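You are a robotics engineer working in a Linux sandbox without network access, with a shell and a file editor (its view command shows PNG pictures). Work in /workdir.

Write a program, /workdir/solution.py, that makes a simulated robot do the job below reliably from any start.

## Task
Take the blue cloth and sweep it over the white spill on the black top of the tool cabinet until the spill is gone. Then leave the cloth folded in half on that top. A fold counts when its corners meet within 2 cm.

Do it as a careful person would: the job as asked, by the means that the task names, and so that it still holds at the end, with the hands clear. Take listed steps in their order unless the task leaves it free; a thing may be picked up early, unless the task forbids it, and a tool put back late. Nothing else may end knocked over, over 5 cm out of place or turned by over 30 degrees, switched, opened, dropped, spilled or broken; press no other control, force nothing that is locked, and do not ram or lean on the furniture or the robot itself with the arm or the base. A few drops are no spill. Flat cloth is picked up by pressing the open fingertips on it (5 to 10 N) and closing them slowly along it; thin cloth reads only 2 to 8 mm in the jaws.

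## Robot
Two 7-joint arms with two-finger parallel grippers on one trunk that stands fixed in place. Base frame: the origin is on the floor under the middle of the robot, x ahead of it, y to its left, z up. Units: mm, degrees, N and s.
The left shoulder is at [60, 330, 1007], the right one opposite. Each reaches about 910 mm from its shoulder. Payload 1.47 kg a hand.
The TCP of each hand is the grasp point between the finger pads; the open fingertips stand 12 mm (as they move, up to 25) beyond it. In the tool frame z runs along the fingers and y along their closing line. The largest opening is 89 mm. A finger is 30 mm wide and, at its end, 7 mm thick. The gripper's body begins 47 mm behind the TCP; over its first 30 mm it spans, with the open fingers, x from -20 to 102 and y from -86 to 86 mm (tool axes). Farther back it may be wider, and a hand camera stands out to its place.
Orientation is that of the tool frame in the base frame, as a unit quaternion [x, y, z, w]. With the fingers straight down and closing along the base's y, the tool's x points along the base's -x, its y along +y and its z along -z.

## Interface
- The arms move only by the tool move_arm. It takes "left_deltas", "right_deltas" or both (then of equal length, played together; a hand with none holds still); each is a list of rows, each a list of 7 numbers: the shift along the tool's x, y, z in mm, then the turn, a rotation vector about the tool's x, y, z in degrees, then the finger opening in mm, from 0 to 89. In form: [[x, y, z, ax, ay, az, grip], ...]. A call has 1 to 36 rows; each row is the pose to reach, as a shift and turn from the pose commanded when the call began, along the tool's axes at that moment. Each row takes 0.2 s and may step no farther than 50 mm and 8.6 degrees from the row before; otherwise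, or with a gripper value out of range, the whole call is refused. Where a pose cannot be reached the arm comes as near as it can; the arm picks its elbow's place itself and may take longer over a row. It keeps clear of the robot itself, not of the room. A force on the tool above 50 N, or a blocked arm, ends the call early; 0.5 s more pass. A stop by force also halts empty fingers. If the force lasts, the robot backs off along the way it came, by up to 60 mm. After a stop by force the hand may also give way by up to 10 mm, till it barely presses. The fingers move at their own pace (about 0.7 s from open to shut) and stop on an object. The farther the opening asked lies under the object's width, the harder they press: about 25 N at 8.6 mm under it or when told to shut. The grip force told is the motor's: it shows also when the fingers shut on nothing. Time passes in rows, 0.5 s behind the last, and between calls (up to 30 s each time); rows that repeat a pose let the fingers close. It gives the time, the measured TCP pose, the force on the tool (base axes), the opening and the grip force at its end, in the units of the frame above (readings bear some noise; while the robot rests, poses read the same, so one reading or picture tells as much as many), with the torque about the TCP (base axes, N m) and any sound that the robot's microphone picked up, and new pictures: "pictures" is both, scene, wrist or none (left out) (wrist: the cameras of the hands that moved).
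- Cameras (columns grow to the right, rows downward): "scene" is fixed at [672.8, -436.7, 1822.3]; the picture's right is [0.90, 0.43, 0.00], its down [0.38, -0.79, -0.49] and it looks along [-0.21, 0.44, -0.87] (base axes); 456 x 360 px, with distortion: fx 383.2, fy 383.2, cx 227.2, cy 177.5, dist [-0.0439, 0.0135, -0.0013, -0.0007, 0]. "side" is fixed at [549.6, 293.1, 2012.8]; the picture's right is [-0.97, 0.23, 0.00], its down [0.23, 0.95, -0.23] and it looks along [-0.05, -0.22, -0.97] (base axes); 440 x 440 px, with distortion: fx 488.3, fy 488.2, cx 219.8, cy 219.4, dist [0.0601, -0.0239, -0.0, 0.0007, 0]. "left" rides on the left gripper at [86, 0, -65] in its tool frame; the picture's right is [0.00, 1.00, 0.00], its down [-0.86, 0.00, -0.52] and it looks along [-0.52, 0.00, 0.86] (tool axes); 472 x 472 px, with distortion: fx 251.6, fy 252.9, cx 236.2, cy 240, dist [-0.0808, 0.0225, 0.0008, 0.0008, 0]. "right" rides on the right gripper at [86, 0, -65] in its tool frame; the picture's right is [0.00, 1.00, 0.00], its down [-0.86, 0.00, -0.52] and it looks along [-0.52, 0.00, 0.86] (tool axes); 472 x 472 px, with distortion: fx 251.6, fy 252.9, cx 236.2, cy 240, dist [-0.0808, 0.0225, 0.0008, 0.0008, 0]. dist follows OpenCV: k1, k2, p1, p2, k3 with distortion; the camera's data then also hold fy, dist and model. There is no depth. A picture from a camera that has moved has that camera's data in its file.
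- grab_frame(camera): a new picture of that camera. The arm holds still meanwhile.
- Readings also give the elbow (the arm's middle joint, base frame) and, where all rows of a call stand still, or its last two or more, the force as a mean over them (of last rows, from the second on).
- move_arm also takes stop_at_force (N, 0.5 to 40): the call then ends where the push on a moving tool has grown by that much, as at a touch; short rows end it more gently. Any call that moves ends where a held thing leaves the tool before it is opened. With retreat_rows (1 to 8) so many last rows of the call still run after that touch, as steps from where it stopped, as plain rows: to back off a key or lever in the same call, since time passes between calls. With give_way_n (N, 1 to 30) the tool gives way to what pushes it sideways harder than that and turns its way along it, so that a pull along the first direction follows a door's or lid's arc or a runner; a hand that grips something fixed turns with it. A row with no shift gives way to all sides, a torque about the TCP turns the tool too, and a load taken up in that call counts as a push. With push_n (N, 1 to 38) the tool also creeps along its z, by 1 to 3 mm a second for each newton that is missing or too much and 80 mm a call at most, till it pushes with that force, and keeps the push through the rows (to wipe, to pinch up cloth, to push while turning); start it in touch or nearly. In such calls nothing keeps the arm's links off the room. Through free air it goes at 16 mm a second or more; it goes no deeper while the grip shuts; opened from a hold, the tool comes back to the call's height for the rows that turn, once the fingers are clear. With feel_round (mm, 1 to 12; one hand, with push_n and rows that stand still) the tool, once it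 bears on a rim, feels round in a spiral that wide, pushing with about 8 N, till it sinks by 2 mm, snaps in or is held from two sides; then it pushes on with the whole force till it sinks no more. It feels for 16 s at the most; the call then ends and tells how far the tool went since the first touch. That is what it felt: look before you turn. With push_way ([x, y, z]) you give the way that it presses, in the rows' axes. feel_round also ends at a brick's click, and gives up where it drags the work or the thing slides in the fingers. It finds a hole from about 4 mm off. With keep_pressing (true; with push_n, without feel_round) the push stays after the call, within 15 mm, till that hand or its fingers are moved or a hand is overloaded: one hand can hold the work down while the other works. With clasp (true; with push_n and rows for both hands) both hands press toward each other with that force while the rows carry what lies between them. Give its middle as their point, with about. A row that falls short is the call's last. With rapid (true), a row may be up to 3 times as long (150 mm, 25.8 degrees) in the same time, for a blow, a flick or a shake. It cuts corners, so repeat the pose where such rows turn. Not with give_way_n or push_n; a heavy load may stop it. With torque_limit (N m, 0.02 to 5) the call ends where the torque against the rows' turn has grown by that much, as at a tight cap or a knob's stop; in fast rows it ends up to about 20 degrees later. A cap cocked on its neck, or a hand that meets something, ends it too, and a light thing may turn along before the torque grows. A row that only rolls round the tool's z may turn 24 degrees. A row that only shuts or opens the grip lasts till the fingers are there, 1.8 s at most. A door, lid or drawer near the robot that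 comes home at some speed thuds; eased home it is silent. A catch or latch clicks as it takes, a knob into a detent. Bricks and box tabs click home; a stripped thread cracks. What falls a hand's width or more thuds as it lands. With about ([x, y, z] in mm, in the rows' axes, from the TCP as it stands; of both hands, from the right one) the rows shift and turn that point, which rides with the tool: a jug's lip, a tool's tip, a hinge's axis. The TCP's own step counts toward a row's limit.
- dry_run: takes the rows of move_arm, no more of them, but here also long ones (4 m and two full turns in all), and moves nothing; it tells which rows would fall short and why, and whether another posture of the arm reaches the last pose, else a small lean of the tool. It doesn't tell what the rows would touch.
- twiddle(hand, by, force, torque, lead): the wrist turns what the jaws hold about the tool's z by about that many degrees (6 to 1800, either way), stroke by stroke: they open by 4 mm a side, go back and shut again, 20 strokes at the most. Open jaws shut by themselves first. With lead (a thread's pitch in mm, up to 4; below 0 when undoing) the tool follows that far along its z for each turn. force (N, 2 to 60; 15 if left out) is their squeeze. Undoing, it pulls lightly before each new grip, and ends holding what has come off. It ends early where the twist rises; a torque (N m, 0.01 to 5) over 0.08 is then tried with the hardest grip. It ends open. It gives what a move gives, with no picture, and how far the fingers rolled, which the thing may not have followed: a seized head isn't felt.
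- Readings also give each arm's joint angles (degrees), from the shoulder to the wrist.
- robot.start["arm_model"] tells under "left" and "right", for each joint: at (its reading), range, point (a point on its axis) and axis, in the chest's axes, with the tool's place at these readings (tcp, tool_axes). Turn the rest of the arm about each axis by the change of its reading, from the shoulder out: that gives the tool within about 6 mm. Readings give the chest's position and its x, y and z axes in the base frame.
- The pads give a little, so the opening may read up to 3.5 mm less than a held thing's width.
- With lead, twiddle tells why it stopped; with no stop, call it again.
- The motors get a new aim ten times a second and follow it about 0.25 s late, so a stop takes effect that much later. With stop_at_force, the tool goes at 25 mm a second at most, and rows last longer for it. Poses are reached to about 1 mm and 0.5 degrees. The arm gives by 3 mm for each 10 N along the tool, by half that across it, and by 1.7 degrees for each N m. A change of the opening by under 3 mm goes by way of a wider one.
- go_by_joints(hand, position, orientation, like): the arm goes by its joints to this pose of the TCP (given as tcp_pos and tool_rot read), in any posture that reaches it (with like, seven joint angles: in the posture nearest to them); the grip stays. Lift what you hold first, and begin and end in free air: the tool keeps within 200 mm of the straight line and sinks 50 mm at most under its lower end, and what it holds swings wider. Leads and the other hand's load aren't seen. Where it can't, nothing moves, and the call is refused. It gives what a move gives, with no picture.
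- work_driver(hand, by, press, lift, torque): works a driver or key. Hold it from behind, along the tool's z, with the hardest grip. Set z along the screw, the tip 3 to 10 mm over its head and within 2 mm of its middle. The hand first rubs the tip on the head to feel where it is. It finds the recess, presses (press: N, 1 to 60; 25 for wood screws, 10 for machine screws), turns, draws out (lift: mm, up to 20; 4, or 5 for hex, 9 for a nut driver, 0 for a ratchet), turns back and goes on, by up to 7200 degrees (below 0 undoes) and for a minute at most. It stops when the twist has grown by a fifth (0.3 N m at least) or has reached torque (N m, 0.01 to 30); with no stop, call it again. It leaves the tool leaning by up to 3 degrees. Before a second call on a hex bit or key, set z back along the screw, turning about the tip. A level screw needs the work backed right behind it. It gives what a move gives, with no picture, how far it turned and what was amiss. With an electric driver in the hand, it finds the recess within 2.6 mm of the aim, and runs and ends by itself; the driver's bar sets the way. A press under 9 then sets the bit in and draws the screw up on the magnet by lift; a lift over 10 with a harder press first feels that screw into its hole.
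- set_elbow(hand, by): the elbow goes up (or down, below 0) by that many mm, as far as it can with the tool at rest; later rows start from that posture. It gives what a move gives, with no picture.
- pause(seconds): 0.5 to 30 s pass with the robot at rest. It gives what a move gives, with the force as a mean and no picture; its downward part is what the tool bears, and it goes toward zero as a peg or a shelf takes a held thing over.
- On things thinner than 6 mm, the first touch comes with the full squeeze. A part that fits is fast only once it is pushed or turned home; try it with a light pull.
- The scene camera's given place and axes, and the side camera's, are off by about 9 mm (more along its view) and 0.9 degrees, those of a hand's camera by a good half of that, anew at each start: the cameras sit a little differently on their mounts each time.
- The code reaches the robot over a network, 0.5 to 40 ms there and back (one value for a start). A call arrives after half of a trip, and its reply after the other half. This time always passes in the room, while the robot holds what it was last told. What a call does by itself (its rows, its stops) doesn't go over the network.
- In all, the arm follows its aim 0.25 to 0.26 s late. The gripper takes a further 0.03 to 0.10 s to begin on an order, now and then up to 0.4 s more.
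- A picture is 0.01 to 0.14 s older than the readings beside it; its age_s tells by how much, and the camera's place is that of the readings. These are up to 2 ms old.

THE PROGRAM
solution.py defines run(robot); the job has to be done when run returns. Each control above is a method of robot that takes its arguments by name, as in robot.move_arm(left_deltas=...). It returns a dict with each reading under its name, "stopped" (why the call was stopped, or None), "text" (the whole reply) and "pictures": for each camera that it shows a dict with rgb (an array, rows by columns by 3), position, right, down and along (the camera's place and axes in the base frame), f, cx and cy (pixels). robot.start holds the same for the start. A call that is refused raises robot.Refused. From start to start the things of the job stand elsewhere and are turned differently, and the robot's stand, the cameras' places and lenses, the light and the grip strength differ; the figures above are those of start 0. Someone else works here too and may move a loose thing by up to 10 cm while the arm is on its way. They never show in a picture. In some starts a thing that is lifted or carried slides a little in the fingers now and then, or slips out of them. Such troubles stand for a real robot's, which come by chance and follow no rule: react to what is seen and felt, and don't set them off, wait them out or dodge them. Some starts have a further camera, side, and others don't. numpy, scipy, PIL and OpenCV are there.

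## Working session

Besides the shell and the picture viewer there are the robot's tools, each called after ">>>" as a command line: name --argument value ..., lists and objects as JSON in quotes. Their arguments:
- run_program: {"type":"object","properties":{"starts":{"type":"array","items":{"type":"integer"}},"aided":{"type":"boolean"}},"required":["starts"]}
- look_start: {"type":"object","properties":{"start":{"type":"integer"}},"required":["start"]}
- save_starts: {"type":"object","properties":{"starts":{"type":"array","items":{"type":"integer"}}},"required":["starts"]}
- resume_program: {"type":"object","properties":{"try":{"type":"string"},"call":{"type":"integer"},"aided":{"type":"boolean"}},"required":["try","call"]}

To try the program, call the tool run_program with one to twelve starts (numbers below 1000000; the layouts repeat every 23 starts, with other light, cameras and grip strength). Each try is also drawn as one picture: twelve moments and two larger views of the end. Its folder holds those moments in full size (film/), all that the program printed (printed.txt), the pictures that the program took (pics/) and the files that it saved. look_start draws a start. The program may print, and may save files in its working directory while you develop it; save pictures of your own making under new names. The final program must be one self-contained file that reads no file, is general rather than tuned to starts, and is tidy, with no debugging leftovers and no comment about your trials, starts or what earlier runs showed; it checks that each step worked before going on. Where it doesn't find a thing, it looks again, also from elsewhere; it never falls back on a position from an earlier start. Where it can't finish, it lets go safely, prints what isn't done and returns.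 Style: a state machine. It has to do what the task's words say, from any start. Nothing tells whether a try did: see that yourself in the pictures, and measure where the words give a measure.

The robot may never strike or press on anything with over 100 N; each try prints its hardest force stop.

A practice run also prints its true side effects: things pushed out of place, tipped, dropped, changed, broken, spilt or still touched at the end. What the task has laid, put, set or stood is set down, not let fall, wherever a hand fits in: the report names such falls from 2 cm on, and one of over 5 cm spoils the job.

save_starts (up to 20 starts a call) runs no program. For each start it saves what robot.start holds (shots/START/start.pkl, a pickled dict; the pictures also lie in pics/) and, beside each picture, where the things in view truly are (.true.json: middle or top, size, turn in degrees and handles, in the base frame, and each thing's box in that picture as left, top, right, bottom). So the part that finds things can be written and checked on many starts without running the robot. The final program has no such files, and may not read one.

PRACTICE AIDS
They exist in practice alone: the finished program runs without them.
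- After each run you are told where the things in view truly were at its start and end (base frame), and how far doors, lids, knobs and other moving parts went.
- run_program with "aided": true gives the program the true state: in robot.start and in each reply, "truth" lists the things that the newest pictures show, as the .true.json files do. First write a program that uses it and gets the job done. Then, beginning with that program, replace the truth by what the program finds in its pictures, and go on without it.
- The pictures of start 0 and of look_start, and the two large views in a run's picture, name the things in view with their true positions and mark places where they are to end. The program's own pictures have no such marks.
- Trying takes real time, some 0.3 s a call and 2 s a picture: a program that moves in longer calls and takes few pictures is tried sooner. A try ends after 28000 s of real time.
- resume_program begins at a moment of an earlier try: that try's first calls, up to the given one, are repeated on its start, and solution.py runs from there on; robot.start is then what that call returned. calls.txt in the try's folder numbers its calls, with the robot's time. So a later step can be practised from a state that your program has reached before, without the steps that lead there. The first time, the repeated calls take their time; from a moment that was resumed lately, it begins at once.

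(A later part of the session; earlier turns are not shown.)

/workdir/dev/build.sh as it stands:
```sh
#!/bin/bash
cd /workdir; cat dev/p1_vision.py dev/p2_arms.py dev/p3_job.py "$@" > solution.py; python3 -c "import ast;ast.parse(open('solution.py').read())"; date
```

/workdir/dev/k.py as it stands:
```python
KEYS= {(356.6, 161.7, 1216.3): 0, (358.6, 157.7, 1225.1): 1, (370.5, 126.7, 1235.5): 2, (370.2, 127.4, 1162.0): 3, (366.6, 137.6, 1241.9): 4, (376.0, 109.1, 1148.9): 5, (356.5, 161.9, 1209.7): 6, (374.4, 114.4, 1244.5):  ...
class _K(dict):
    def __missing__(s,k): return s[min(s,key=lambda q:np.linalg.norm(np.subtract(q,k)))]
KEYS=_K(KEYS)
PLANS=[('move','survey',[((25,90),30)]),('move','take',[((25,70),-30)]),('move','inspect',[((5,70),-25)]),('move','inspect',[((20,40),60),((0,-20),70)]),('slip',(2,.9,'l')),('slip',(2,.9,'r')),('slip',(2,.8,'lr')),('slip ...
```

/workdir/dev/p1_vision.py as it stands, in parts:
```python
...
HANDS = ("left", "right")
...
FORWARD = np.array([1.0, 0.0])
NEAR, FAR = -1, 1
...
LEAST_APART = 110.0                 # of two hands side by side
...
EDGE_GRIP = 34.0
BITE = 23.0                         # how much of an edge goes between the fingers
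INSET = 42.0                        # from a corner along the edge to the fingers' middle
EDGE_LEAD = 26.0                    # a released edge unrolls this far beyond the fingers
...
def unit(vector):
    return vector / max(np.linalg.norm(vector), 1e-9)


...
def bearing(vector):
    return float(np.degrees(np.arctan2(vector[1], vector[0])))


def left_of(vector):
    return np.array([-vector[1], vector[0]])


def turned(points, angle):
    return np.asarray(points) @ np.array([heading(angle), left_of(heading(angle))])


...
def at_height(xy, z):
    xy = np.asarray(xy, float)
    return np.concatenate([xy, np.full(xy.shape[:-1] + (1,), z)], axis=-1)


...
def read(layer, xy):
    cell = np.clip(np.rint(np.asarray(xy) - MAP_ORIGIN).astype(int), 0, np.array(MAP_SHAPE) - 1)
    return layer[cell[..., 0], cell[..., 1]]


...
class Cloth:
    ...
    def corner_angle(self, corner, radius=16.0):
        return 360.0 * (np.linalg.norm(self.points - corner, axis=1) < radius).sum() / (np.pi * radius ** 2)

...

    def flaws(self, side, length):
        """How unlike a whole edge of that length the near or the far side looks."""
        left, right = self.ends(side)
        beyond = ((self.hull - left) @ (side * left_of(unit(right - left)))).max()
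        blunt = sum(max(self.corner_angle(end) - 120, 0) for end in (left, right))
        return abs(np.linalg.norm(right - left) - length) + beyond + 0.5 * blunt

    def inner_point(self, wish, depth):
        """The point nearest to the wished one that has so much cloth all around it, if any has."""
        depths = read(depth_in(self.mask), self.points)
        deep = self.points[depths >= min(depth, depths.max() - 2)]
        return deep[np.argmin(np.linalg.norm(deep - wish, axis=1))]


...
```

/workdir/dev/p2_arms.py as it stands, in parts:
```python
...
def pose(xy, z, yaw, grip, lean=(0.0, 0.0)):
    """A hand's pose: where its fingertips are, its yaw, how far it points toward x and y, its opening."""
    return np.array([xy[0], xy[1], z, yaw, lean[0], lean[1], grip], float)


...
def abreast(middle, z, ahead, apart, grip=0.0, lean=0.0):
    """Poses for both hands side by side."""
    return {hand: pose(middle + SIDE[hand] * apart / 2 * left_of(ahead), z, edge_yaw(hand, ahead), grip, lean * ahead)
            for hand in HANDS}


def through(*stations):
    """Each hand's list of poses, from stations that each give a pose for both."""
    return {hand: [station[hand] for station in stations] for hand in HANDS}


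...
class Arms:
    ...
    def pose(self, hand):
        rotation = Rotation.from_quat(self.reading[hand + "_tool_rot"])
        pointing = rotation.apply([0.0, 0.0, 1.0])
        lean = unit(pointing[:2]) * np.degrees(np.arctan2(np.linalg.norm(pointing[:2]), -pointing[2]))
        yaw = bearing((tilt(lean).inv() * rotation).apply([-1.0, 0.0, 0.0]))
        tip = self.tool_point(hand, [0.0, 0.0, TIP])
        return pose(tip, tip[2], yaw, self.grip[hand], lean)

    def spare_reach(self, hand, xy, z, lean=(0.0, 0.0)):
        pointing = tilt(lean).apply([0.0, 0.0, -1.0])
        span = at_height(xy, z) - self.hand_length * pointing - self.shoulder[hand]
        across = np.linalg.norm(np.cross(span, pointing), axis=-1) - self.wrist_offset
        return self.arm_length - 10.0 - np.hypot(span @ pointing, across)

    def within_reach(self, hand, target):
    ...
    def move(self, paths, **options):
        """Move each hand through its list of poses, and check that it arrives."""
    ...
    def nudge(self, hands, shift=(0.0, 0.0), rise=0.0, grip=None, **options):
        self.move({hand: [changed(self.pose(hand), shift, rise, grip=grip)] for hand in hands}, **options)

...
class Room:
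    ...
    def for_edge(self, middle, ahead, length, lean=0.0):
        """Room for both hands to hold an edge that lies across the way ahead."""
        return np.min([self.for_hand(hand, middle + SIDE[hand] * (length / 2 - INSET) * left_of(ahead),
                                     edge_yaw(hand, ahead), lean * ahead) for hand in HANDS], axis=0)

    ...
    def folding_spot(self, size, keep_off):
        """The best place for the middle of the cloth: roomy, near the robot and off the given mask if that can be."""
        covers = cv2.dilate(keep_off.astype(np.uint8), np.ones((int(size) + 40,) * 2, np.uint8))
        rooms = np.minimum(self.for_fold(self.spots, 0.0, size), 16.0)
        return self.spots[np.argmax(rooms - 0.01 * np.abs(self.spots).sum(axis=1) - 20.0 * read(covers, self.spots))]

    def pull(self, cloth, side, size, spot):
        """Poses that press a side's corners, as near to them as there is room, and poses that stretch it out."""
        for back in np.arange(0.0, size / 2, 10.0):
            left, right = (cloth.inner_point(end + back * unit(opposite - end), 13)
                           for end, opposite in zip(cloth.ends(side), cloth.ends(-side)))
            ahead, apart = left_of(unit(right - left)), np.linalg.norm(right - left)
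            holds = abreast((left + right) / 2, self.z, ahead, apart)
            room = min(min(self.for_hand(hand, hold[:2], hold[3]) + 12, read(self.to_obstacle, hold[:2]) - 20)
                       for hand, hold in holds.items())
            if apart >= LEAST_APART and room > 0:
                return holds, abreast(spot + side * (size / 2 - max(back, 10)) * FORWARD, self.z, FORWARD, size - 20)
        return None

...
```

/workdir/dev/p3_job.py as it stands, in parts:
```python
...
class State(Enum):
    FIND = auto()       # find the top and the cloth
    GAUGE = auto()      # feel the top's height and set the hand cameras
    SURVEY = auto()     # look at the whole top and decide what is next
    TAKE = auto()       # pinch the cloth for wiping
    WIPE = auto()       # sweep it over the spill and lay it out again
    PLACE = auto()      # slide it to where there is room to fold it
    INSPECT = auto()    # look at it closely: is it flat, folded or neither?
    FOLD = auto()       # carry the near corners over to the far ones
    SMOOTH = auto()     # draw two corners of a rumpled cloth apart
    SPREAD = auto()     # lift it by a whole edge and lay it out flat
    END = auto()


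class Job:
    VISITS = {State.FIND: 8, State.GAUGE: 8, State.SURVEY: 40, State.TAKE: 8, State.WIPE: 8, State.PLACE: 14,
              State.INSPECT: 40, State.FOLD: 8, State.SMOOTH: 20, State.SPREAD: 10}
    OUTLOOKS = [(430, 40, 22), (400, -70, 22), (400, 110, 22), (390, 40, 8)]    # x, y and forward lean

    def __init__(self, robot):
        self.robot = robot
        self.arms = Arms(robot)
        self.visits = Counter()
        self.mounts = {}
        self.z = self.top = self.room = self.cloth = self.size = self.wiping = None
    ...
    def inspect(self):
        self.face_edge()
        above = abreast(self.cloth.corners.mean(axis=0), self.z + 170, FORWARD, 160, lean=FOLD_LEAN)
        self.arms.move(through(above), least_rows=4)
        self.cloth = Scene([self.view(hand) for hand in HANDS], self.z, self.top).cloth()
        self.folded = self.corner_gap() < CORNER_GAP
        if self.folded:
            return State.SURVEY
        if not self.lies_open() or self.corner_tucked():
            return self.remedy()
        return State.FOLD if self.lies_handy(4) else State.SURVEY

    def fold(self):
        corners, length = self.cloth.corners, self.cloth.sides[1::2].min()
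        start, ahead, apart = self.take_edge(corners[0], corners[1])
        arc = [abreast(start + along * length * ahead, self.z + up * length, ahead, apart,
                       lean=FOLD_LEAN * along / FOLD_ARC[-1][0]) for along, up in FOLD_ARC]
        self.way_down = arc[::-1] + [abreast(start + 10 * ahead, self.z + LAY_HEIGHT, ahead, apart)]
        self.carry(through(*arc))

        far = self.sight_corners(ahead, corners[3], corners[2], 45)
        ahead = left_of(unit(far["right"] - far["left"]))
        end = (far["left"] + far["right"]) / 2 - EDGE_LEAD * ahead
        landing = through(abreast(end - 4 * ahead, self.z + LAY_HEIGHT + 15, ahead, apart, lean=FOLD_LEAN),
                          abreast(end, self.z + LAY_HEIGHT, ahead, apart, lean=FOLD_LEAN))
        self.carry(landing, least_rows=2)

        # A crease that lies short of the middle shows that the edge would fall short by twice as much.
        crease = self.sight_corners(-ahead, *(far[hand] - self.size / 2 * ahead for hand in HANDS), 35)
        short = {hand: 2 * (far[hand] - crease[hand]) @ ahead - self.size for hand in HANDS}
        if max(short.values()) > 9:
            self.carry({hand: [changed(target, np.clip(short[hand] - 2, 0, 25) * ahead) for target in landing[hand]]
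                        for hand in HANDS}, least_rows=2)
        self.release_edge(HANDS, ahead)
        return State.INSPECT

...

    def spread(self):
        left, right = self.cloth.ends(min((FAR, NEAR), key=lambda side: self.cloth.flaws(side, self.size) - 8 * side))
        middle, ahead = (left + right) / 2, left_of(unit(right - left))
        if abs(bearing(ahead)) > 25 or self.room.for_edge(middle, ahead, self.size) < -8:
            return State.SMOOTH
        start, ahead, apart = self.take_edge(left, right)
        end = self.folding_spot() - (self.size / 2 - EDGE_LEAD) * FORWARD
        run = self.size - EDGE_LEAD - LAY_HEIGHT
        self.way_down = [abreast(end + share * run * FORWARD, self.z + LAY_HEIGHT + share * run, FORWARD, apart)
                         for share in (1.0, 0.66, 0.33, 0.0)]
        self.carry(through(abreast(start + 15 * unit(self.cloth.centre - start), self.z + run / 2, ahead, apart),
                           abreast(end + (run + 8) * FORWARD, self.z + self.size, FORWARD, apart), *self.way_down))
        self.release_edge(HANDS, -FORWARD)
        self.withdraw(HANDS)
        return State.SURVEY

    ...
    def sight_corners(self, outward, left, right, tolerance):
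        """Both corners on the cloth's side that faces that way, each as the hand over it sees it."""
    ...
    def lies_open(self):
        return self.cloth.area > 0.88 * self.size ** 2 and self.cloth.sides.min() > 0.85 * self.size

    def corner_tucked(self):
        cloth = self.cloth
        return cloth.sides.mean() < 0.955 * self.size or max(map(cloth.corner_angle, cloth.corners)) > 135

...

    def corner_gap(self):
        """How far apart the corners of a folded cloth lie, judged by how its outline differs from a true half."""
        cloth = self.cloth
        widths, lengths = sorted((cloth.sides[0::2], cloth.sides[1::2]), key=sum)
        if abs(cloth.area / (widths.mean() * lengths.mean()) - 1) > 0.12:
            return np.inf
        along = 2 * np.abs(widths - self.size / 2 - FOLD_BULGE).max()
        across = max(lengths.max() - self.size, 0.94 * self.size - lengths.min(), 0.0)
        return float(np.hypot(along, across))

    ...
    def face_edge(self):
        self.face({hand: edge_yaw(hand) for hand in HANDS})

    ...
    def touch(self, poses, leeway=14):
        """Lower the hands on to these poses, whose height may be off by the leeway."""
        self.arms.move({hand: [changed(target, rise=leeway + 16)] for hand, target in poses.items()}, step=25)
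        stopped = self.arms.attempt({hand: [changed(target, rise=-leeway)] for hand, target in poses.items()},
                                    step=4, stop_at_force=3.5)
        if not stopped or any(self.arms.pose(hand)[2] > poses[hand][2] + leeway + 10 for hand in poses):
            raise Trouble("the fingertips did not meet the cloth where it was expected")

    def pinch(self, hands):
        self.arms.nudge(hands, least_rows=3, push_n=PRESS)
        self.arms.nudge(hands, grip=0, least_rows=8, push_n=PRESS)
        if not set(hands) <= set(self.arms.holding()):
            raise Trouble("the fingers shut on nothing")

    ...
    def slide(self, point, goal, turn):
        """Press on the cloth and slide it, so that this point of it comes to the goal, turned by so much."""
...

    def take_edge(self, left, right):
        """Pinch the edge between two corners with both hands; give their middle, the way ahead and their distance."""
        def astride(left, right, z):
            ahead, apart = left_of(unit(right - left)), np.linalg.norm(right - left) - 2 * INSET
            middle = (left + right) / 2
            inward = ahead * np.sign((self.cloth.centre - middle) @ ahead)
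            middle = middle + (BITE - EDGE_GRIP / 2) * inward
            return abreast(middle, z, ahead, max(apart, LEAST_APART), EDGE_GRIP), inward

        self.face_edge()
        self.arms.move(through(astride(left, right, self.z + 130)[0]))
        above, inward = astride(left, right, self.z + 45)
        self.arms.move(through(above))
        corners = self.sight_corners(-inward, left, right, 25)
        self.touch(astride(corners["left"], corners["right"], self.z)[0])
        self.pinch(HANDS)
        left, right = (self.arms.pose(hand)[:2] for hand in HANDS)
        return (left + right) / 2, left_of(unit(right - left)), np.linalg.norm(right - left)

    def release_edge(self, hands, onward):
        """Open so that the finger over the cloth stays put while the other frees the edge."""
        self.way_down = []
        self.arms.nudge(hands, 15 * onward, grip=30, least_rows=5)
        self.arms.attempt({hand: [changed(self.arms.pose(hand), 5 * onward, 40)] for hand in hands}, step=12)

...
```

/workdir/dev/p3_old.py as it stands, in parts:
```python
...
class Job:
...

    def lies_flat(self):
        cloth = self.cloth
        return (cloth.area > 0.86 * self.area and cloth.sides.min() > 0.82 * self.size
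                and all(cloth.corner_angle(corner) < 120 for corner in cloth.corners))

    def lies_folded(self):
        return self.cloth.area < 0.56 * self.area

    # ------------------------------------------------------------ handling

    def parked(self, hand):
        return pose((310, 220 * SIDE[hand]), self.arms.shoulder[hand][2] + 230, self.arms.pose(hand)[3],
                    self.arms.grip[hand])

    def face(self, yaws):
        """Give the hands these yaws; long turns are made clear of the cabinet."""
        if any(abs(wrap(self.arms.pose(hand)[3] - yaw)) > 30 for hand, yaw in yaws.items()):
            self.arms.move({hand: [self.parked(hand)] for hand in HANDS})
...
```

```bash
cd /workdir && awk '/^> smooth/{f=1} f' runs/016_start31/log.txt | sed 's/z [0-9.]* top.*\] corners/corners/; s/stopped in row.*\[\[/STOP [[/' | sed -n '9,52p' | cut -c1-200; grep -n "pic" runs/016_start16/log.txt | sed -n '17,26p'
```

```text
  [75] t=133.2 l=[435, 108, 1104] Fz=0.0 w=0.2 r=[434, -130, 1103] Fz=-0.9 w=0.0   [[456, -109, 963], [664, -109, 963], [650, 99, 963], [483, 92, 963]] 980.0 0.93
> inspect
  [76] t=134.8 l=[577, 49, 1156] Fz=0.0 w=0.2 r=[578, -110, 1152] Fz=-0.7 w=0.0   [[456, -109, 963], [664, -109, 963], [650, 99, 963], [483, 92, 963]] 980.0 0.93
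  [77] pic left
  [78] pic right
> corner_gap
  -> 195.82614366271775
  corners [[466, 89], [457, -109], [663, -110], [652, 96]] sides [198. 206. 206. 186.] area 40059 ang 0.6 [105, 100, 98, 106] spill 0 room 5 size 208.2
> fold
  [79] t=136.4 l=[472, 47, 1111] Fz=0.2 w=34.1 r=[464, -66, 1116] Fz=-0.1 w=34.0   [[456, -109, 963], [664, -109, 963], [650, 99, 963], [483, 92, 963]] 980.0 0.93
  [80] t=137.5 l=[468, 46, 1031] Fz=0.2 w=34.1 r=[464, -69, 1030] Fz=1.0 w=34.0   [[456, -109, 963], [664, -109, 963], [650, 99, 963], [483, 92, 963]] 980.0 0.93
> sight_corners
  [81] pic left
  [82] pic right
  -> {'left': array([465.75,  88.25]), 'right': array([ 456.75, -109.25])}
  [83] t=138.5 l=[470, 46, 1015] Fz=0.3 w=34.1 r=[464, -67, 1016] Fz=0.4 w=34.0   [[456, -109, 963], [664, -109, 963], [650, 99, 963], [483, 92, 963]] 980.0 0.93
  [84] t=141.0 l=[472, 45, 990] Fz=1.3 w=34.1 r=[465, -68, 988] Fz=0.7 w=34.0 STOP [[456, -107, 963], [663, -109, 963], [650, 99, 963], [483, 91, 963]] 976.0 0.94
  [85] t=142.1 l=[472, 45, 989] Fz=4.8 w=34.8 r=[466, -68, 987] Fz=5.9 w=34.5   [[456, -107, 964], [663, -109, 963], [650, 99, 963], [482, 91, 963]] 975.0 0.94
  [86] t=150.2 l=[472, 45, 989] Fz=6.7 w=6.1 r=[467, -68, 988] Fz=6.3 w=4.2   [[452, -99, 968], [654, -104, 963], [637, 104, 963], [467, 90, 963]] 975.0 0.89
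  [87] t=153.1 l=[580, 38, 1030] Fz=0.1 w=5.3 r=[574, -73, 1030] Fz=0.1 w=3.8   [[565, -107, 1008], [653, -104, 963], [639, 104, 963], [566, 74, 988]] 1014.0 0.54
> sight_corners
  [88] pic left
  [89] pic right
  -> {'left': array([640.  , 102.25]), 'right': array([ 652.25, -104.25])}
  [90] t=154.9 l=[612, 55, 1000] Fz=0.9 w=5.3 r=[618, -59, 1001] Fz=-0.6 w=3.8   [[612, -93, 980], [654, -99, 963], [652, 110, 963], [589, 89, 975]] 991.0 0.5
> sight_corners
  [91] pic left
  [92] pic right
  -> {'left': array([560.75, 115.25]), 'right': array([546.66666667, -93.16666667])}
  [93] t=156.7 l=[627, 55, 1000] Fz=1.6 w=29.5 r=[633, -58, 1001] Fz=-0.2 w=29.8   [[626, -92, 991], [655, -99, 963], [653, 110, 963], [598, 92, 982]] 991.0 0.51
  [94] t=158.0 l=[630, 56, 1039] Fz=0.1 w=29.5 r=[638, -59, 1040] Fz=0.1 w=29.8   [[641, -100, 986], [655, -99, 963], [654, 110, 963], [603, 96, 988]] 991.0 0.51
> inspect
  [95] t=159.4 l=[555, 71, 1156] Fz=0.9 w=0.0 r=[554, -85, 1156] Fz=0.1 w=0.0   [[641, -100, 986], [655, -99, 963], [654, 110, 963], [603, 95, 989]] 991.0 0.51
  [96] pic left
  [97] pic right
> corner_gap
  -> 33.78394883011815
  corners [[565, 114], [553, -94], [657, -98], [656, 108]] sides [208. 104. 206.  91.] area 21079 ang -2.0 [99, 98, 94, 98] spill 0 room -29 size 208.2
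> spread
  [98] t=161.5 l=[647, 68, 1114] Fz=0.4 w=33.7 r=[649, -59, 1113] Fz=-0.2 w=34.4   [[641, -100, 986], [655, -99, 963], [654, 110, 963], [603, 95, 989]] 991.0 0.51
  [99] t=163.4 l=[650, 66, 1032] Fz=0.7 w=33.7 r=[648, -56, 1031] Fz=0.3 w=34.4   [[641, -100, 986], [655, -99, 963], [654, 110, 963], [603, 95, 989]] 991.0 0.51
> sight_corners
  [100] pic left
  [101] pic right
90:  [68] pic left
91:  [69] pic right
100:  [74] pic left
109:  [82] pic left
110:  [83] pic right
116:  [85] pic left
125:  [93] pic left
126:  [94] pic right
132:  [96] pic left
141:  [104] pic left
```

```bash
cd /workdir && grep -A8 '\[101\] pic' runs/016_start31/log.txt | sed 's/stopped in row.*\[\[/STOP [[/' | cut -c1-200; python3 dev/sv.py 016_start31 /tmp/a.png 4 0.9 T 77 91 96 100; python3 dev/sv.py 016_start16 /tmp/b.png 4 0.9 T 69 83 94 105; python3 -c "
import cv2,numpy as np
cv2.imwrite('/tmp/a.png',np.vstack([cv2.imread('/tmp/a.png'),cv2.imread('/tmp/b.png')]))"; grep '^  z' runs/016_start16/log.txt | sed 's/z [0-9.]* top.*\] corners/corners/' | sed -n 6,11p
```

```text
  [101] pic right
  -> {'left': array([654.66666667, 110.        ]), 'right': array([653.66666667, -98.66666667])}
  [102] t=164.5 l=[650, 68, 1015] Fz=0.1 w=33.7 r=[648, -57, 1016] Fz=0.1 w=34.4   [[641, -100, 986], [655, -99, 963], [654, 110, 963], [603, 95, 989]] 991.0 0.51
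  [103] t=166.7 l=[648, 66, 995] Fz=1.8 w=33.7 r=[648, -58, 994] Fz=1.5 w=34.4 STOP [[639, -94, 985], [655, -98, 963], [654, 110, 963], [607, 97, 984]] 985.0 0.5
  [104] t=167.8 l=[648, 66, 993] Fz=5.4 w=33.7 r=[648, -58, 992] Fz=6.0 w=34.4   [[639, -93, 985], [656, -97, 964], [654, 110, 963], [607, 97, 982]] 985.0 0.5
  [105] t=175.7 l=[648, 66, 992] Fz=6.8 w=0.0 r=[648, -57, 992] Fz=7.0 w=4.1   [[658, -90, 978], [667, -95, 964], [671, 110, 963], [625, 97, 982]] 982.0 0.49
PRINT SPREAD: the fingers shut on nothing
> let_go
  [106] t=180.3 l=[648, 67, 995] Fz=0.9 w=35.3 r=[647, -57, 994] Fz=2.3 w=35.7   [[641, -93, 985], [656, -96, 963], [653, 110, 963], [605, 97, 984]] 985.0 0.5
  corners [[446, 83], [570, -128], [659, -122], [652, 84]] sides [245.  89. 206. 206.] area 34296 ang 8.9 [99, 142, 117, 119] spill 0 room -10 size 209.6
  corners [[462, 124], [458, -103], [538, -143], [648, 36]] sides [227.  89. 210. 206.] area 33106 ang -21.4 [97, 133, 111, 98] spill 0 room -53 size 209.6
  corners [[465, 96], [585, -115], [675, -103], [673, 105]] sides [243.  91. 208. 208.] area 34072 ang 9.7 [97, 124, 118, 93] spill 0 room -25 size 209.6
  corners [[463, 128], [455, -99], [536, -141], [648, 37]] sides [227.  91. 210. 206.] area 33391 ang -22.2 [100, 137, 99, 98] spill 0 room -55 size 209.6
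  corners [[465, 98], [584, -114], [675, -102], [674, 104]] sides [243.  92. 206. 209.] area 33973 ang 9.3 [91, 128, 117, 95] spill 0 room -24 size 209.6
  corners [[465, 130], [455, -97], [538, -140], [649, 37]] sides [227.  93. 209. 206.] area 33423 ang -22.5 [100, 137, 100, 103] spill 0 room -54 size 209.6
```

View /tmp/a.png

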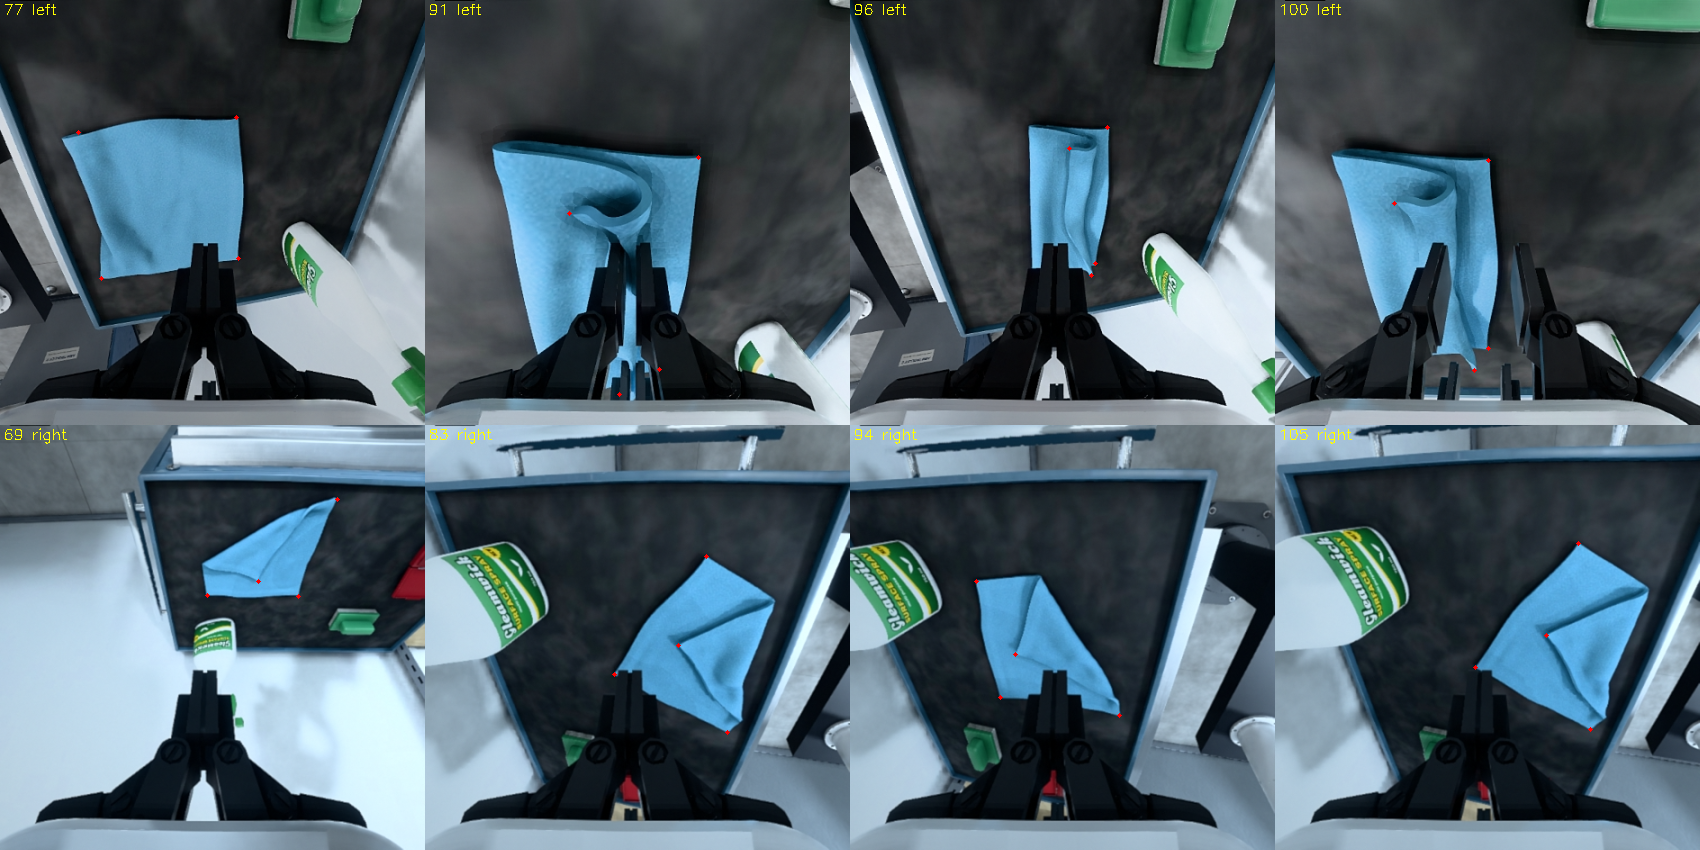

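```bash
cd /workdir && cat > dev/sub.py <<'E'
def sub(p,pairs):
    s=open(p).read()
    for a,b in pairs:
        if isinstance(a,tuple):
            i=s.index(a[0]); j=s.index(a[1],i); s=s[:i]+b+s[j:]
        else:
            assert s.count(a)==1,(a,s.count(a)); s=s.replace(a,b)
    open(p,'w').write(s)
E
python3 - <<'E'
exec(open('dev/sub.py').read())
sub('dev/p1_vision.py',[
(("    def flaws(self","    def inner_point("),'''    def sound_side(self, length):
        """Which of the near and the far side looks more like a whole edge; the far one if in doubt."""
        def flaws(side):
            left, right = self.ends(side)
            beyond = ((self.hull - left) @ (side * left_of(unit(right - left)))).max()
            blunt = sum(max(self.corner_angle(end) - 120, 0) for end in (left, right))
            return abs(np.linalg.norm(right - left) - length) + beyond + 0.5 * blunt

        return FAR if flaws(FAR) < flaws(NEAR) + 16 else NEAR

'''),
])
sub('dev/p3_job.py',[
("""    SPREAD = auto()     # lift it by a whole edge and lay it out flat
""","""    LINE_UP = auto()    # slide it until a whole edge of it can be taken
    SPREAD = auto()     # lift it by that edge and lay it out flat
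"""),
("State.SMOOTH: 20, State.SPREAD: 10}","State.SMOOTH: 21, State.LINE_UP: 10, State.SPREAD: 6}"),
("""        if not self.lies_open() or self.corner_tucked():
""","""        if not self.lies_open() or (not self.lies_flat() and self.visits[State.SPREAD] < 4):
"""),
("start, ahead, apart = self.take_edge(corners[0], corners[1])","start, ahead, apart = self.take_edge(NEAR, BITE)"),
("        corners, length = self.cloth.corners, self.cloth.sides[1::2].min()\n","        length = self.cloth.sides[1::2].min()\n"),
("self.sight_corners(ahead, corners[3], corners[2], 45)","self.sight_corners(ahead, *self.cloth.ends(FAR), 45)"),
(("    def spread(self):","        end = self.folding_spot() - "),'''    def line_up(self):
        side = self.cloth.sound_side(self.size)
        middle, ahead, _ = span(*self.cloth.ends(side))
        offset = self.size / 2 - EDGE_LEAD if side == FAR else -self.size / 2
        self.slide(middle, self.folding_spot() + offset * FORWARD, -bearing(ahead))
        return State.SURVEY

    def spread(self):
        side = self.cloth.sound_side(self.size)
        bite = BITE if self.visits[State.SPREAD] % 2 else SMALL_BITE
        start, ahead, apart = self.take_edge(side, bite)
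'''),
("abreast(start + 15 * unit(self.cloth.centre - start), self.z + run / 2, ahead, apart),","abreast(start - 15 * side * ahead, self.z + run / 2, ahead, apart),"),
(("    def corner_tucked(self):","    def corner_gap(self):"),'''    def lies_flat(self):
        """A ridge shortens one side a little; a corner that is rolled under shortens two."""
        shortest, second = np.sort(self.cloth.sides)[:2] / self.size
        return shortest > 0.905 and second > 0.963 and max(map(self.cloth.corner_angle, self.cloth.corners)) < 135

    def remedy(self):
        """Pleats are drawn out; a cloth that has turned over on itself, or stays rumpled, is lifted."""
        cloth = self.cloth
        pleated = (cloth.area > 0.7 * self.size ** 2 and cloth.sides.max() < 1.06 * self.size
                   and max(map(cloth.corner_angle, cloth.corners)) < 145)
        if pleated and self.visits[State.SMOOTH] < 3 * (self.visits[State.SPREAD] + 1):
            return State.SMOOTH
        middle, ahead, length = span(*cloth.ends(cloth.sound_side(self.size)))
        handy = abs(bearing(ahead)) < 20 and self.room.for_edge(middle, ahead, length) > -8
        return State.SPREAD if handy else State.LINE_UP

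'''),
(("    def take_edge(self","    def release_edge("),'''    def take_edge(self, side, bite):
        """Pinch the near or the far edge with both hands; give their middle, the way ahead and their distance."""
        def astride(ends, z):
            middle, ahead, length = span(*ends)
            middle = middle - side * (bite - EDGE_GRIP / 2) * ahead
            return abreast(middle, z, ahead, max(length - 2 * INSET, LEAST_APART), EDGE_GRIP)

        ends = self.cloth.ends(side)
        self.face_edge()
        self.arms.move(through(astride(ends, self.z + 130)))
        self.arms.move(through(astride(ends, self.z + 45)))
        corners = self.sight_corners(side * span(*ends)[1], *ends, 25)
        self.touch(astride(corners.values(), self.z))
        self.pinch(HANDS)
        return span(*(self.arms.pose(hand)[:2] for hand in HANDS))

'''),
("""        ahead = left_of(unit(far["right"] - far["left"]))
        end = (far["left"] + far["right"]) / 2 - EDGE_LEAD * ahead
""","""        middle, ahead, _ = span(far["left"], far["right"])
        end = middle - EDGE_LEAD * ahead
"""),
])
sub('dev/p1_vision.py',[
("def turned(points",'''def span(left, right):
    """The middle of the line between two points, the way ahead across it, and its length."""
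    return (left + right) / 2, left_of(unit(right - left)), np.linalg.norm(right - left)


def turned(points'''),
("INSET = 42.0 ","SMALL_BITE = 14.0                   # to take one layer where another ends close behind it\nINSET = 42.0 "),
])
sub('dev/p2_arms.py',[
(("            left, right = (cloth.inner_point","            room = min("),'''            middle, ahead, apart = span(*(cloth.inner_point(end + back * unit(opposite - end), 13)
                                          for end, opposite in zip(cloth.ends(side), cloth.ends(-side))))
            holds = abreast(middle, self.z, ahead, apart)
'''),
("""        span = at_height(xy, z) - self.hand_length * pointing - self.shoulder[hand]
        across = np.linalg.norm(np.cross(span, pointing), axis=-1) - self.wrist_offset
        return self.arm_length - 10.0 - np.hypot(span @ pointing, across)
""","""        to_wrist = at_height(xy, z) - self.hand_length * pointing - self.shoulder[hand]
        across = np.linalg.norm(np.cross(to_wrist, pointing), axis=-1) - self.wrist_offset
        return self.arm_length - 10.0 - np.hypot(to_wrist @ pointing, across)
"""),
])
sub('dev/e6.py',[("    else:\n        carry0","""    elif plan[0]=='miss':
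        rel0=Job.release_edge; done=[]
        def rel(self,hands,onward):
            if not done: done.append(1); self.arms.nudge(HANDS,np.array(plan[1],float),step=10)
            rel0(self,hands,onward)
        Job.release_edge=rel
    else:
        carry0""")])
E
python3 dev/keys.py 31 16 32 33 34 35 36 37 > dev/k.py; echo "PLANS=[('move','inspect',[((20,40),60),((0,-20),70)]),('slip',(2,.9,'r')),('miss',(-35,0)),('miss',(28,0)),('miss',(-24,0)),('slip',(2,1,'l')),('slip',(2,.5,'r')),('slip',(1,.4,'lr'),(3,.75,'l'))]" >> dev/k.py; bash dev/build.sh dev/p9_dev.py dev/k.py dev/e6.py
```

```text
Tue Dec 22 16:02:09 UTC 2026
```

>>> run_program --starts '[31,16,32,33,34,35,36,37]' --aided true

```text
start 31: the program ran to its end; ended at 195 s after 117 calls; force stops 0; side effects: none; picture: runs/017_start31/film.png
truly, at the start (base frame, mm): blue wiping cloth middle [592.0, -67.0, 963.0], its own corners [[487.0, 42.0, 963.0], [482.0, -166.0, 963.0], [691.0, -172.0, 963.0], [696.0, 35.0, 964.0]], 100% lying open; tool cabinet top top [650.0, 120.0, 960.0], turned -90.0 degrees; red ink pad middle [534.0, 350.0, 967.0], turned -90.0 degrees; top tool cabinet drawer middle [551.0, 120.0, 872.0], slid to 0.0 (shut 0.0, open 375.0); ink pad lid middle [607.0, 350.0, 974.0], turned to 170.0 degrees (shut 0.0, open 170.0); felt cleaning block middle [730.0, 227.0, 986.0], turned -90.0 degrees; spray bottle trigger middle [757.0, -66.0, 1185.0], turned to -0.0 degrees (shut 0.0, open 20.0); second tool cabinet drawer middle [551.0, 120.0, 779.0], slid to 0.0 (shut 0.0, open 375.0)
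truly, at the end (base frame, mm): blue wiping cloth middle [620.0, 6.0, 967.0], its own corners [[667.0, -96.0, 976.0], [667.0, -103.0, 963.0], [674.0, 105.0, 963.0], [666.0, 104.0, 979.0]], 52% lying open; tool cabinet top top [650.0, 120.0, 960.0], turned -90.0 degrees; spray bottle trigger middle [757.0, -66.0, 1185.0], turned to -0.0 degrees (shut 0.0, open 20.0); red ink pad middle [534.0, 350.0, 967.0], turned -90.0 degrees; ink pad lid middle [607.0, 350.0, 974.0], turned to 170.0 degrees (shut 0.0, open 170.0); spray bottle middle [770.0, -100.0, 1095.0], turned -70.0 degrees
truly, parts that move: top tool cabinet drawer slides from 0 (shut) to 375 (open) mm: 0 at the start, 0 to 0 on the way, 0 at the end; ink pad lid turns from 0 (shut) to 170 (open) degrees: 170 at the start, 170 to 170 on the way, 170 at the end; spray bottle trigger turns from 0 (shut) to 20 (open) degrees: -0 at the start, -0 to -0 on the way, -0 at the end; second tool cabinet drawer slides from 0 (shut) to 375 (open) mm: 0 at the start, 0 to 0 on the way, 0 at the end; third tool cabinet drawer slides from 0 (shut) to 375 (open) mm: 0 at the start, 0 to 0 on the way, 0 at the end

start 16: the program ran to its end; ended at 258 s after 122 calls; force stops 0; side effects: none; picture: runs/017_start16/film.png
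truly, at the start (base frame, mm): blue wiping cloth middle [592.0, -67.0, 963.0], its own corners [[487.0, 42.0, 963.0], [482.0, -166.0, 963.0], [691.0, -172.0, 963.0], [696.0, 35.0, 964.0]], 100% lying open; tool cabinet top top [650.0, 120.0, 960.0], turned -90.0 degrees; top tool cabinet drawer middle [551.0, 120.0, 872.0], slid to 0.0 (shut 0.0, open 375.0); red ink pad middle [534.0, 350.0, 967.0], turned -90.0 degrees; ink pad lid middle [607.0, 350.0, 974.0], turned to 170.0 degrees (shut 0.0, open 170.0); spray bottle trigger middle [757.0, -66.0, 1185.0], turned to -0.0 degrees (shut 0.0, open 20.0); second tool cabinet drawer middle [551.0, 120.0, 779.0], slid to 0.0 (shut 0.0, open 375.0); felt cleaning block middle [730.0, 250.0, 986.0], turned -90.0 degrees; spray bottle middle [770.0, -100.0, 1095.0], turned -70.0 degrees
truly, at the end (base frame, mm): blue wiping cloth middle [611.0, -58.0, 967.0], its own corners [[662.0, 45.0, 966.0], [652.0, -162.0, 963.0], [661.0, -160.0, 964.0], [663.0, 46.0, 972.0]], 55% lying open; tool cabinet top top [650.0, 120.0, 960.0], turned -90.0 degrees; spray bottle trigger middle [757.0, -66.0, 1185.0], turned to -0.0 degrees (shut 0.0, open 20.0); red ink pad middle [534.0, 350.0, 967.0], turned -90.0 degrees; ink pad lid middle [607.0, 350.0, 974.0], turned to 170.0 degrees (shut 0.0, open 170.0); spray bottle middle [770.0, -100.0, 1095.0], turned -70.0 degrees
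truly, parts that move: top tool cabinet drawer slides from 0 (shut) to 375 (open) mm: 0 at the start, 0 to 0 on the way, 0 at the end; ink pad lid turns from 0 (shut) to 170 (open) degrees: 170 at the start, 170 to 170 on the way, 170 at the end; spray bottle trigger turns from 0 (shut) to 20 (open) degrees: -0 at the start, -0 to -0 on the way, -0 at the end; second tool cabinet drawer slides from 0 (shut) to 375 (open) mm: 0 at the start, 0 to 0 on the way, 0 at the end; third tool cabinet drawer slides from 0 (shut) to 375 (open) mm: 0 at the start, 0 to 0 on the way, 0 at the end; fourth tool cabinet drawer slides from 0 (shut) to 375 (open) mm: 0 at the start, 0 to 0 on the way, 0 at the end

start 32: the program ran to its end; ended at 135 s after 71 calls; force stops 0; side effects: none; picture: runs/017_start32/film.png
truly, at the start (base frame, mm): blue wiping cloth middle [542.0, -67.0, 963.0], its own corners [[437.0, 42.0, 963.0], [432.0, -165.0, 963.0], [641.0, -172.0, 963.0], [646.0, 35.0, 964.0]], 100% lying open; tool cabinet top top [600.0, 120.0, 960.0], turned -90.0 degrees; red ink pad middle [484.0, 350.0, 967.0], turned -90.0 degrees; top tool cabinet drawer middle [501.0, 120.0, 872.0], slid to 0.0 (shut 0.0, open 375.0); ink pad lid middle [557.0, 350.0, 974.0], turned to 170.0 degrees (shut 0.0, open 170.0); felt cleaning block middle [680.0, 248.0, 986.0], turned -90.0 degrees; spray bottle middle [720.0, -100.0, 1095.0], turned -70.0 degrees; second tool cabinet drawer middle [501.0, 120.0, 779.0], slid to 0.0 (shut 0.0, open 375.0)
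truly, at the end (base frame, mm): blue wiping cloth middle [557.0, -51.0, 966.0], its own corners [[612.0, 50.0, 974.0], [601.0, -156.0, 973.0], [598.0, -156.0, 963.0], [614.0, 50.0, 964.0]], 53% lying open; tool cabinet top top [600.0, 120.0, 960.0], turned -90.0 degrees; spray bottle trigger middle [707.0, -66.0, 1185.0], turned to -0.0 degrees (shut 0.0, open 20.0); red ink pad middle [484.0, 350.0, 967.0], turned -90.0 degrees; spray bottle middle [720.0, -100.0, 1095.0], turned -70.0 degrees; ink pad lid middle [557.0, 350.0, 974.0], turned to 170.0 degrees (shut 0.0, open 170.0); felt cleaning block middle [680.0, 248.0, 986.0], turned -90.0 degrees
truly, parts that move: top tool cabinet drawer slides from 0 (shut) to 375 (open) mm: 0 at the start, 0 to 0 on the way, 0 at the end; ink pad lid turns from 0 (shut) to 170 (open) degrees: 170 at the start, 170 to 170 on the way, 170 at the end; second tool cabinet drawer slides from 0 (shut) to 375 (open) mm: 0 at the start, 0 to 0 on the way, 0 at the end; spray bottle trigger turns from 0 (shut) to 20 (open) degrees: -0 at the start, -0 to -0 on the way, -0 at the end

start 33: the program ran to its end; ended at 174 s after 94 calls; force stops 0; side effects: none; picture: runs/017_start33/film.png
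truly, at the start (base frame, mm): blue wiping cloth middle [592.0, -67.0, 963.0], its own corners [[487.0, 42.0, 963.0], [482.0, -165.0, 963.0], [691.0, -172.0, 963.0], [696.0, 35.0, 964.0]], 100% lying open; tool cabinet top top [650.0, 120.0, 960.0], turned -90.0 degrees; red ink pad middle [534.0, 350.0, 967.0], turned -90.0 degrees; top tool cabinet drawer middle [551.0, 120.0, 872.0], slid to 0.0 (shut 0.0, open 375.0); spray bottle trigger middle [757.0, -66.0, 1185.0], turned to -0.0 degrees (shut 0.0, open 20.0); ink pad lid middle [607.0, 350.0, 974.0], turned to 170.0 degrees (shut 0.0, open 170.0)
truly, at the end (base frame, mm): blue wiping cloth middle [630.0, -63.0, 966.0], its own corners [[676.0, 44.0, 975.0], [685.0, -162.0, 973.0], [679.0, -164.0, 963.0], [675.0, 43.0, 964.0]], 52% lying open; tool cabinet top top [650.0, 120.0, 960.0], turned -90.0 degrees; spray bottle trigger middle [757.0, -66.0, 1185.0], turned to -0.0 degrees (shut 0.0, open 20.0); red ink pad middle [534.0, 350.0, 967.0], turned -90.0 degrees; ink pad lid middle [607.0, 350.0, 974.0], turned to 170.0 degrees (shut 0.0, open 170.0); spray bottle middle [770.0, -100.0, 1095.0], turned -70.0 degrees
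truly, parts that move: top tool cabinet drawer slides from 0 (shut) to 375 (open) mm: 0 at the start, 0 to 0 on the way, 0 at the end; spray bottle trigger turns from 0 (shut) to 20 (open) degrees: -0 at the start, -0 to -0 on the way, -0 at the end; ink pad lid turns from 0 (shut) to 170 (open) degrees: 170 at the start, 170 to 170 on the way, 170 at the end; second tool cabinet drawer slides from 0 (shut) to 375 (open) mm: 0 at the start, 0 to 0 on the way, 0 at the end; third tool cabinet drawer slides from 0 (shut) to 375 (open) mm: 0 at the start, 0 to 0 on the way, 0 at the end; fourth tool cabinet drawer slides from 0 (shut) to 375 (open) mm: 0 at the start, 0 to 0 on the way, 0 at the end

start 34: the program ran to its end; ended at 144 s after 72 calls; force stops 0; side effects: none; picture: runs/017_start34/film.png
truly, at the start (base frame, mm): blue wiping cloth middle [592.0, -67.0, 963.0], its own corners [[487.0, 42.0, 963.0], [482.0, -166.0, 963.0], [691.0, -172.0, 963.0], [696.0, 35.0, 964.0]], 100% lying open; tool cabinet top top [650.0, 120.0, 960.0], turned -90.0 degrees; top tool cabinet drawer middle [551.0, 120.0, 872.0], slid to 0.0 (shut 0.0, open 375.0); red ink pad middle [534.0, 350.0, 967.0], turned -90.0 degrees; ink pad lid middle [607.0, 350.0, 974.0], turned to 170.0 degrees (shut 0.0, open 170.0); spray bottle trigger middle [757.0, -66.0, 1185.0], turned to -0.0 degrees (shut 0.0, open 20.0); spray bottle middle [770.0, -100.0, 1095.0], turned -70.0 degrees; second tool cabinet drawer middle [551.0, 120.0, 779.0], slid to 0.0 (shut 0.0, open 375.0); felt cleaning block middle [730.0, 285.0, 986.0], turned -90.0 degrees
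truly, at the end (base frame, mm): blue wiping cloth middle [613.0, -26.0, 966.0], its own corners [[663.0, 78.0, 974.0], [663.0, -128.0, 974.0], [660.0, -129.0, 963.0], [663.0, 78.0, 964.0]], 54% lying open; tool cabinet top top [650.0, 120.0, 960.0], turned -90.0 degrees; spray bottle trigger middle [757.0, -66.0, 1185.0], turned to -0.0 degrees (shut 0.0, open 20.0); red ink pad middle [534.0, 350.0, 967.0], turned -90.0 degrees; ink pad lid middle [607.0, 350.0, 974.0], turned to 170.0 degrees (shut 0.0, open 170.0); spray bottle middle [770.0, -100.0, 1095.0], turned -70.0 degrees
truly, parts that move: top tool cabinet drawer slides from 0 (shut) to 375 (open) mm: 0 at the start, 0 to 0 on the way, 0 at the end; ink pad lid turns from 0 (shut) to 170 (open) degrees: 170 at the start, 170 to 170 on the way, 170 at the end; spray bottle trigger turns from 0 (shut) to 20 (open) degrees: -0 at the start, -0 to -0 on the way, -0 at the end; second tool cabinet drawer slides from 0 (shut) to 375 (open) mm: 0 at the start, 0 to 0 on the way, 0 at the end; third tool cabinet drawer slides from 0 (shut) to 375 (open) mm: 0 at the start, 0 to 0 on the way, 0 at the end

start 35: the program ran to its end; ended at 286 s after 154 calls; force stops 0; side effects: none; picture: runs/017_start35/film.png
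truly, at the start (base frame, mm): blue wiping cloth middle [542.0, -67.0, 963.0], its own corners [[437.0, 42.0, 963.0], [432.0, -165.0, 963.0], [641.0, -172.0, 963.0], [646.0, 35.0, 964.0]], 100% lying open; tool cabinet top top [600.0, 120.0, 960.0], turned -90.0 degrees; red ink pad middle [484.0, 350.0, 967.0], turned -90.0 degrees; top tool cabinet drawer middle [501.0, 120.0, 872.0], slid to 0.0 (shut 0.0, open 375.0); ink pad lid middle [557.0, 350.0, 974.0], turned to 170.0 degrees (shut 0.0, open 170.0); spray bottle trigger middle [707.0, -66.0, 1185.0], turned to -0.0 degrees (shut 0.0, open 20.0); felt cleaning block middle [680.0, 223.0, 986.0], turned -90.0 degrees; spray bottle middle [720.0, -100.0, 1095.0], turned -70.0 degrees; second tool cabinet drawer middle [501.0, 120.0, 779.0], slid to 0.0 (shut 0.0, open 375.0)
truly, at the end (base frame, mm): blue wiping cloth middle [555.0, -42.0, 966.0], its own corners [[598.0, 66.0, 967.0], [607.0, -141.0, 963.0], [611.0, -142.0, 967.0], [605.0, 64.0, 971.0]], 54% lying open; tool cabinet top top [600.0, 120.0, 960.0], turned -90.0 degrees; spray bottle trigger middle [707.0, -66.0, 1185.0], turned to -0.0 degrees (shut 0.0, open 20.0); red ink pad middle [484.0, 350.0, 967.0], turned -90.0 degrees; spray bottle middle [720.0, -100.0, 1095.0], turned -70.0 degrees; ink pad lid middle [557.0, 350.0, 974.0], turned to 170.0 degrees (shut 0.0, open 170.0); felt cleaning block middle [680.0, 223.0, 986.0], turned -90.0 degrees
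truly, parts that move: top tool cabinet drawer slides from 0 (shut) to 375 (open) mm: 0 at the start, 0 to 0 on the way, 0 at the end; ink pad lid turns from 0 (shut) to 170 (open) degrees: 170 at the start, 170 to 170 on the way, 170 at the end; spray bottle trigger turns from 0 (shut) to 20 (open) degrees: -0 at the start, -0 to -0 on the way, -0 at the end; second tool cabinet drawer slides from 0 (shut) to 375 (open) mm: 0 at the start, 0 to 0 on the way, 0 at the end; third tool cabinet drawer slides from 0 (shut) to 375 (open) mm: 0 at the start, 0 to 0 on the way, 0 at the end; fourth tool cabinet drawer slides from 0 (shut) to 375 (open) mm: 0 at the start, 0 to 0 on the way, 0 at the end

start 36: the program ran to its end; ended at 191 s after 99 calls; force stops 0; side effects: none; picture: runs/017_start36/film.png
truly, at the start (base frame, mm): blue wiping cloth middle [592.0, -67.0, 963.0], its own corners [[487.0, 42.0, 963.0], [482.0, -166.0, 963.0], [691.0, -172.0, 963.0], [696.0, 35.0, 964.0]], 100% lying open; tool cabinet top top [650.0, 120.0, 960.0], turned -90.0 degrees; red ink pad middle [534.0, 350.0, 967.0], turned -90.0 degrees; ink pad lid middle [607.0, 350.0, 974.0], turned to 170.0 degrees (shut 0.0, open 170.0); spray bottle trigger middle [757.0, -66.0, 1185.0], turned to -0.0 degrees (shut 0.0, open 20.0); top tool cabinet drawer middle [551.0, 120.0, 872.0], slid to 0.0 (shut 0.0, open 375.0); spray bottle middle [770.0, -100.0, 1095.0], turned -70.0 degrees
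truly, at the end (base frame, mm): blue wiping cloth middle [601.0, -47.0, 966.0], its own corners [[645.0, 59.0, 974.0], [655.0, -145.0, 974.0], [654.0, -146.0, 963.0], [645.0, 61.0, 964.0]], 53% lying open; tool cabinet top top [650.0, 120.0, 960.0], turned -90.0 degrees; spray bottle trigger middle [757.0, -66.0, 1185.0], turned to -0.0 degrees (shut 0.0, open 20.0); red ink pad middle [534.0, 350.0, 967.0], turned -90.0 degrees; ink pad lid middle [607.0, 350.0, 974.0], turned to 170.0 degrees (shut 0.0, open 170.0); spray bottle middle [770.0, -100.0, 1095.0], turned -70.0 degrees
truly, parts that move: ink pad lid turns from 0 (shut) to 170 (open) degrees: 170 at the start, 170 to 170 on the way, 170 at the end; spray bottle trigger turns from 0 (shut) to 20 (open) degrees: -0 at the start, -0 to -0 on the way, -0 at the end; top tool cabinet drawer slides from 0 (shut) to 375 (open) mm: 0 at the start, 0 to 0 on the way, 0 at the end; second tool cabinet drawer slides from 0 (shut) to 375 (open) mm: 0 at the start, 0 to 0 on the way, 0 at the end; third tool cabinet drawer slides from 0 (shut) to 375 (open) mm: 0 at the start, 0 to 0 on the way, 0 at the end; fourth tool cabinet drawer slides from 0 (shut) to 375 (open) mm: 0 at the start, 0 to 0 on the way, 0 at the end

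start 37: the program ran to its end; ended at 309 s after 173 calls; force stops 0; side effects: none; picture: runs/017_start37/film.png
truly, at the start (base frame, mm): blue wiping cloth middle [592.0, -67.0, 963.0], its own corners [[487.0, 42.0, 963.0], [482.0, -166.0, 963.0], [691.0, -172.0, 963.0], [696.0, 35.0, 964.0]], 100% lying open; tool cabinet top top [650.0, 120.0, 960.0], turned -90.0 degrees; red ink pad middle [534.0, 350.0, 967.0], turned -90.0 degrees; top tool cabinet drawer middle [551.0, 120.0, 872.0], slid to 0.0 (shut 0.0, open 375.0); ink pad lid middle [607.0, 350.0, 974.0], turned to 170.0 degrees (shut 0.0, open 170.0); second tool cabinet drawer middle [551.0, 120.0, 779.0], slid to 0.0 (shut 0.0, open 375.0); spray bottle trigger middle [757.0, -66.0, 1185.0], turned to -0.0 degrees (shut 0.0, open 20.0); spray bottle middle [770.0, -100.0, 1095.0], turned -70.0 degrees
truly, at the end (base frame, mm): blue wiping cloth middle [606.0, -5.0, 967.0], its own corners [[652.0, 102.0, 966.0], [656.0, -105.0, 963.0], [657.0, -106.0, 969.0], [657.0, 99.0, 971.0]], 53% lying open; tool cabinet top top [650.0, 120.0, 960.0], turned -90.0 degrees; spray bottle trigger middle [757.0, -66.0, 1185.0], turned to -0.0 degrees (shut 0.0, open 20.0); red ink pad middle [534.0, 350.0, 967.0], turned -90.0 degrees; ink pad lid middle [607.0, 350.0, 974.0], turned to 170.0 degrees (shut 0.0, open 170.0); spray bottle middle [770.0, -100.0, 1095.0], turned -70.0 degrees
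truly, parts that move: top tool cabinet drawer slides from 0 (shut) to 375 (open) mm: 0 at the start, 0 to 0 on the way, 0 at the end; ink pad lid turns from 0 (shut) to 170 (open) degrees: 170 at the start, 170 to 170 on the way, 170 at the end; second tool cabinet drawer slides from 0 (shut) to 375 (open) mm: 0 at the start, 0 to 0 on the way, 0 at the end; spray bottle trigger turns from 0 (shut) to 20 (open) degrees: -0 at the start, -0 to -0 on the way, -0 at the end; third tool cabinet drawer slides from 0 (shut) to 375 (open) mm: 0 at the start, 0 to 0 on the way, 0 at the end; fourth tool cabinet drawer slides from 0 (shut) to 375 (open) mm: 0 at the start, 0 to 0 on the way, 0 at the end
```

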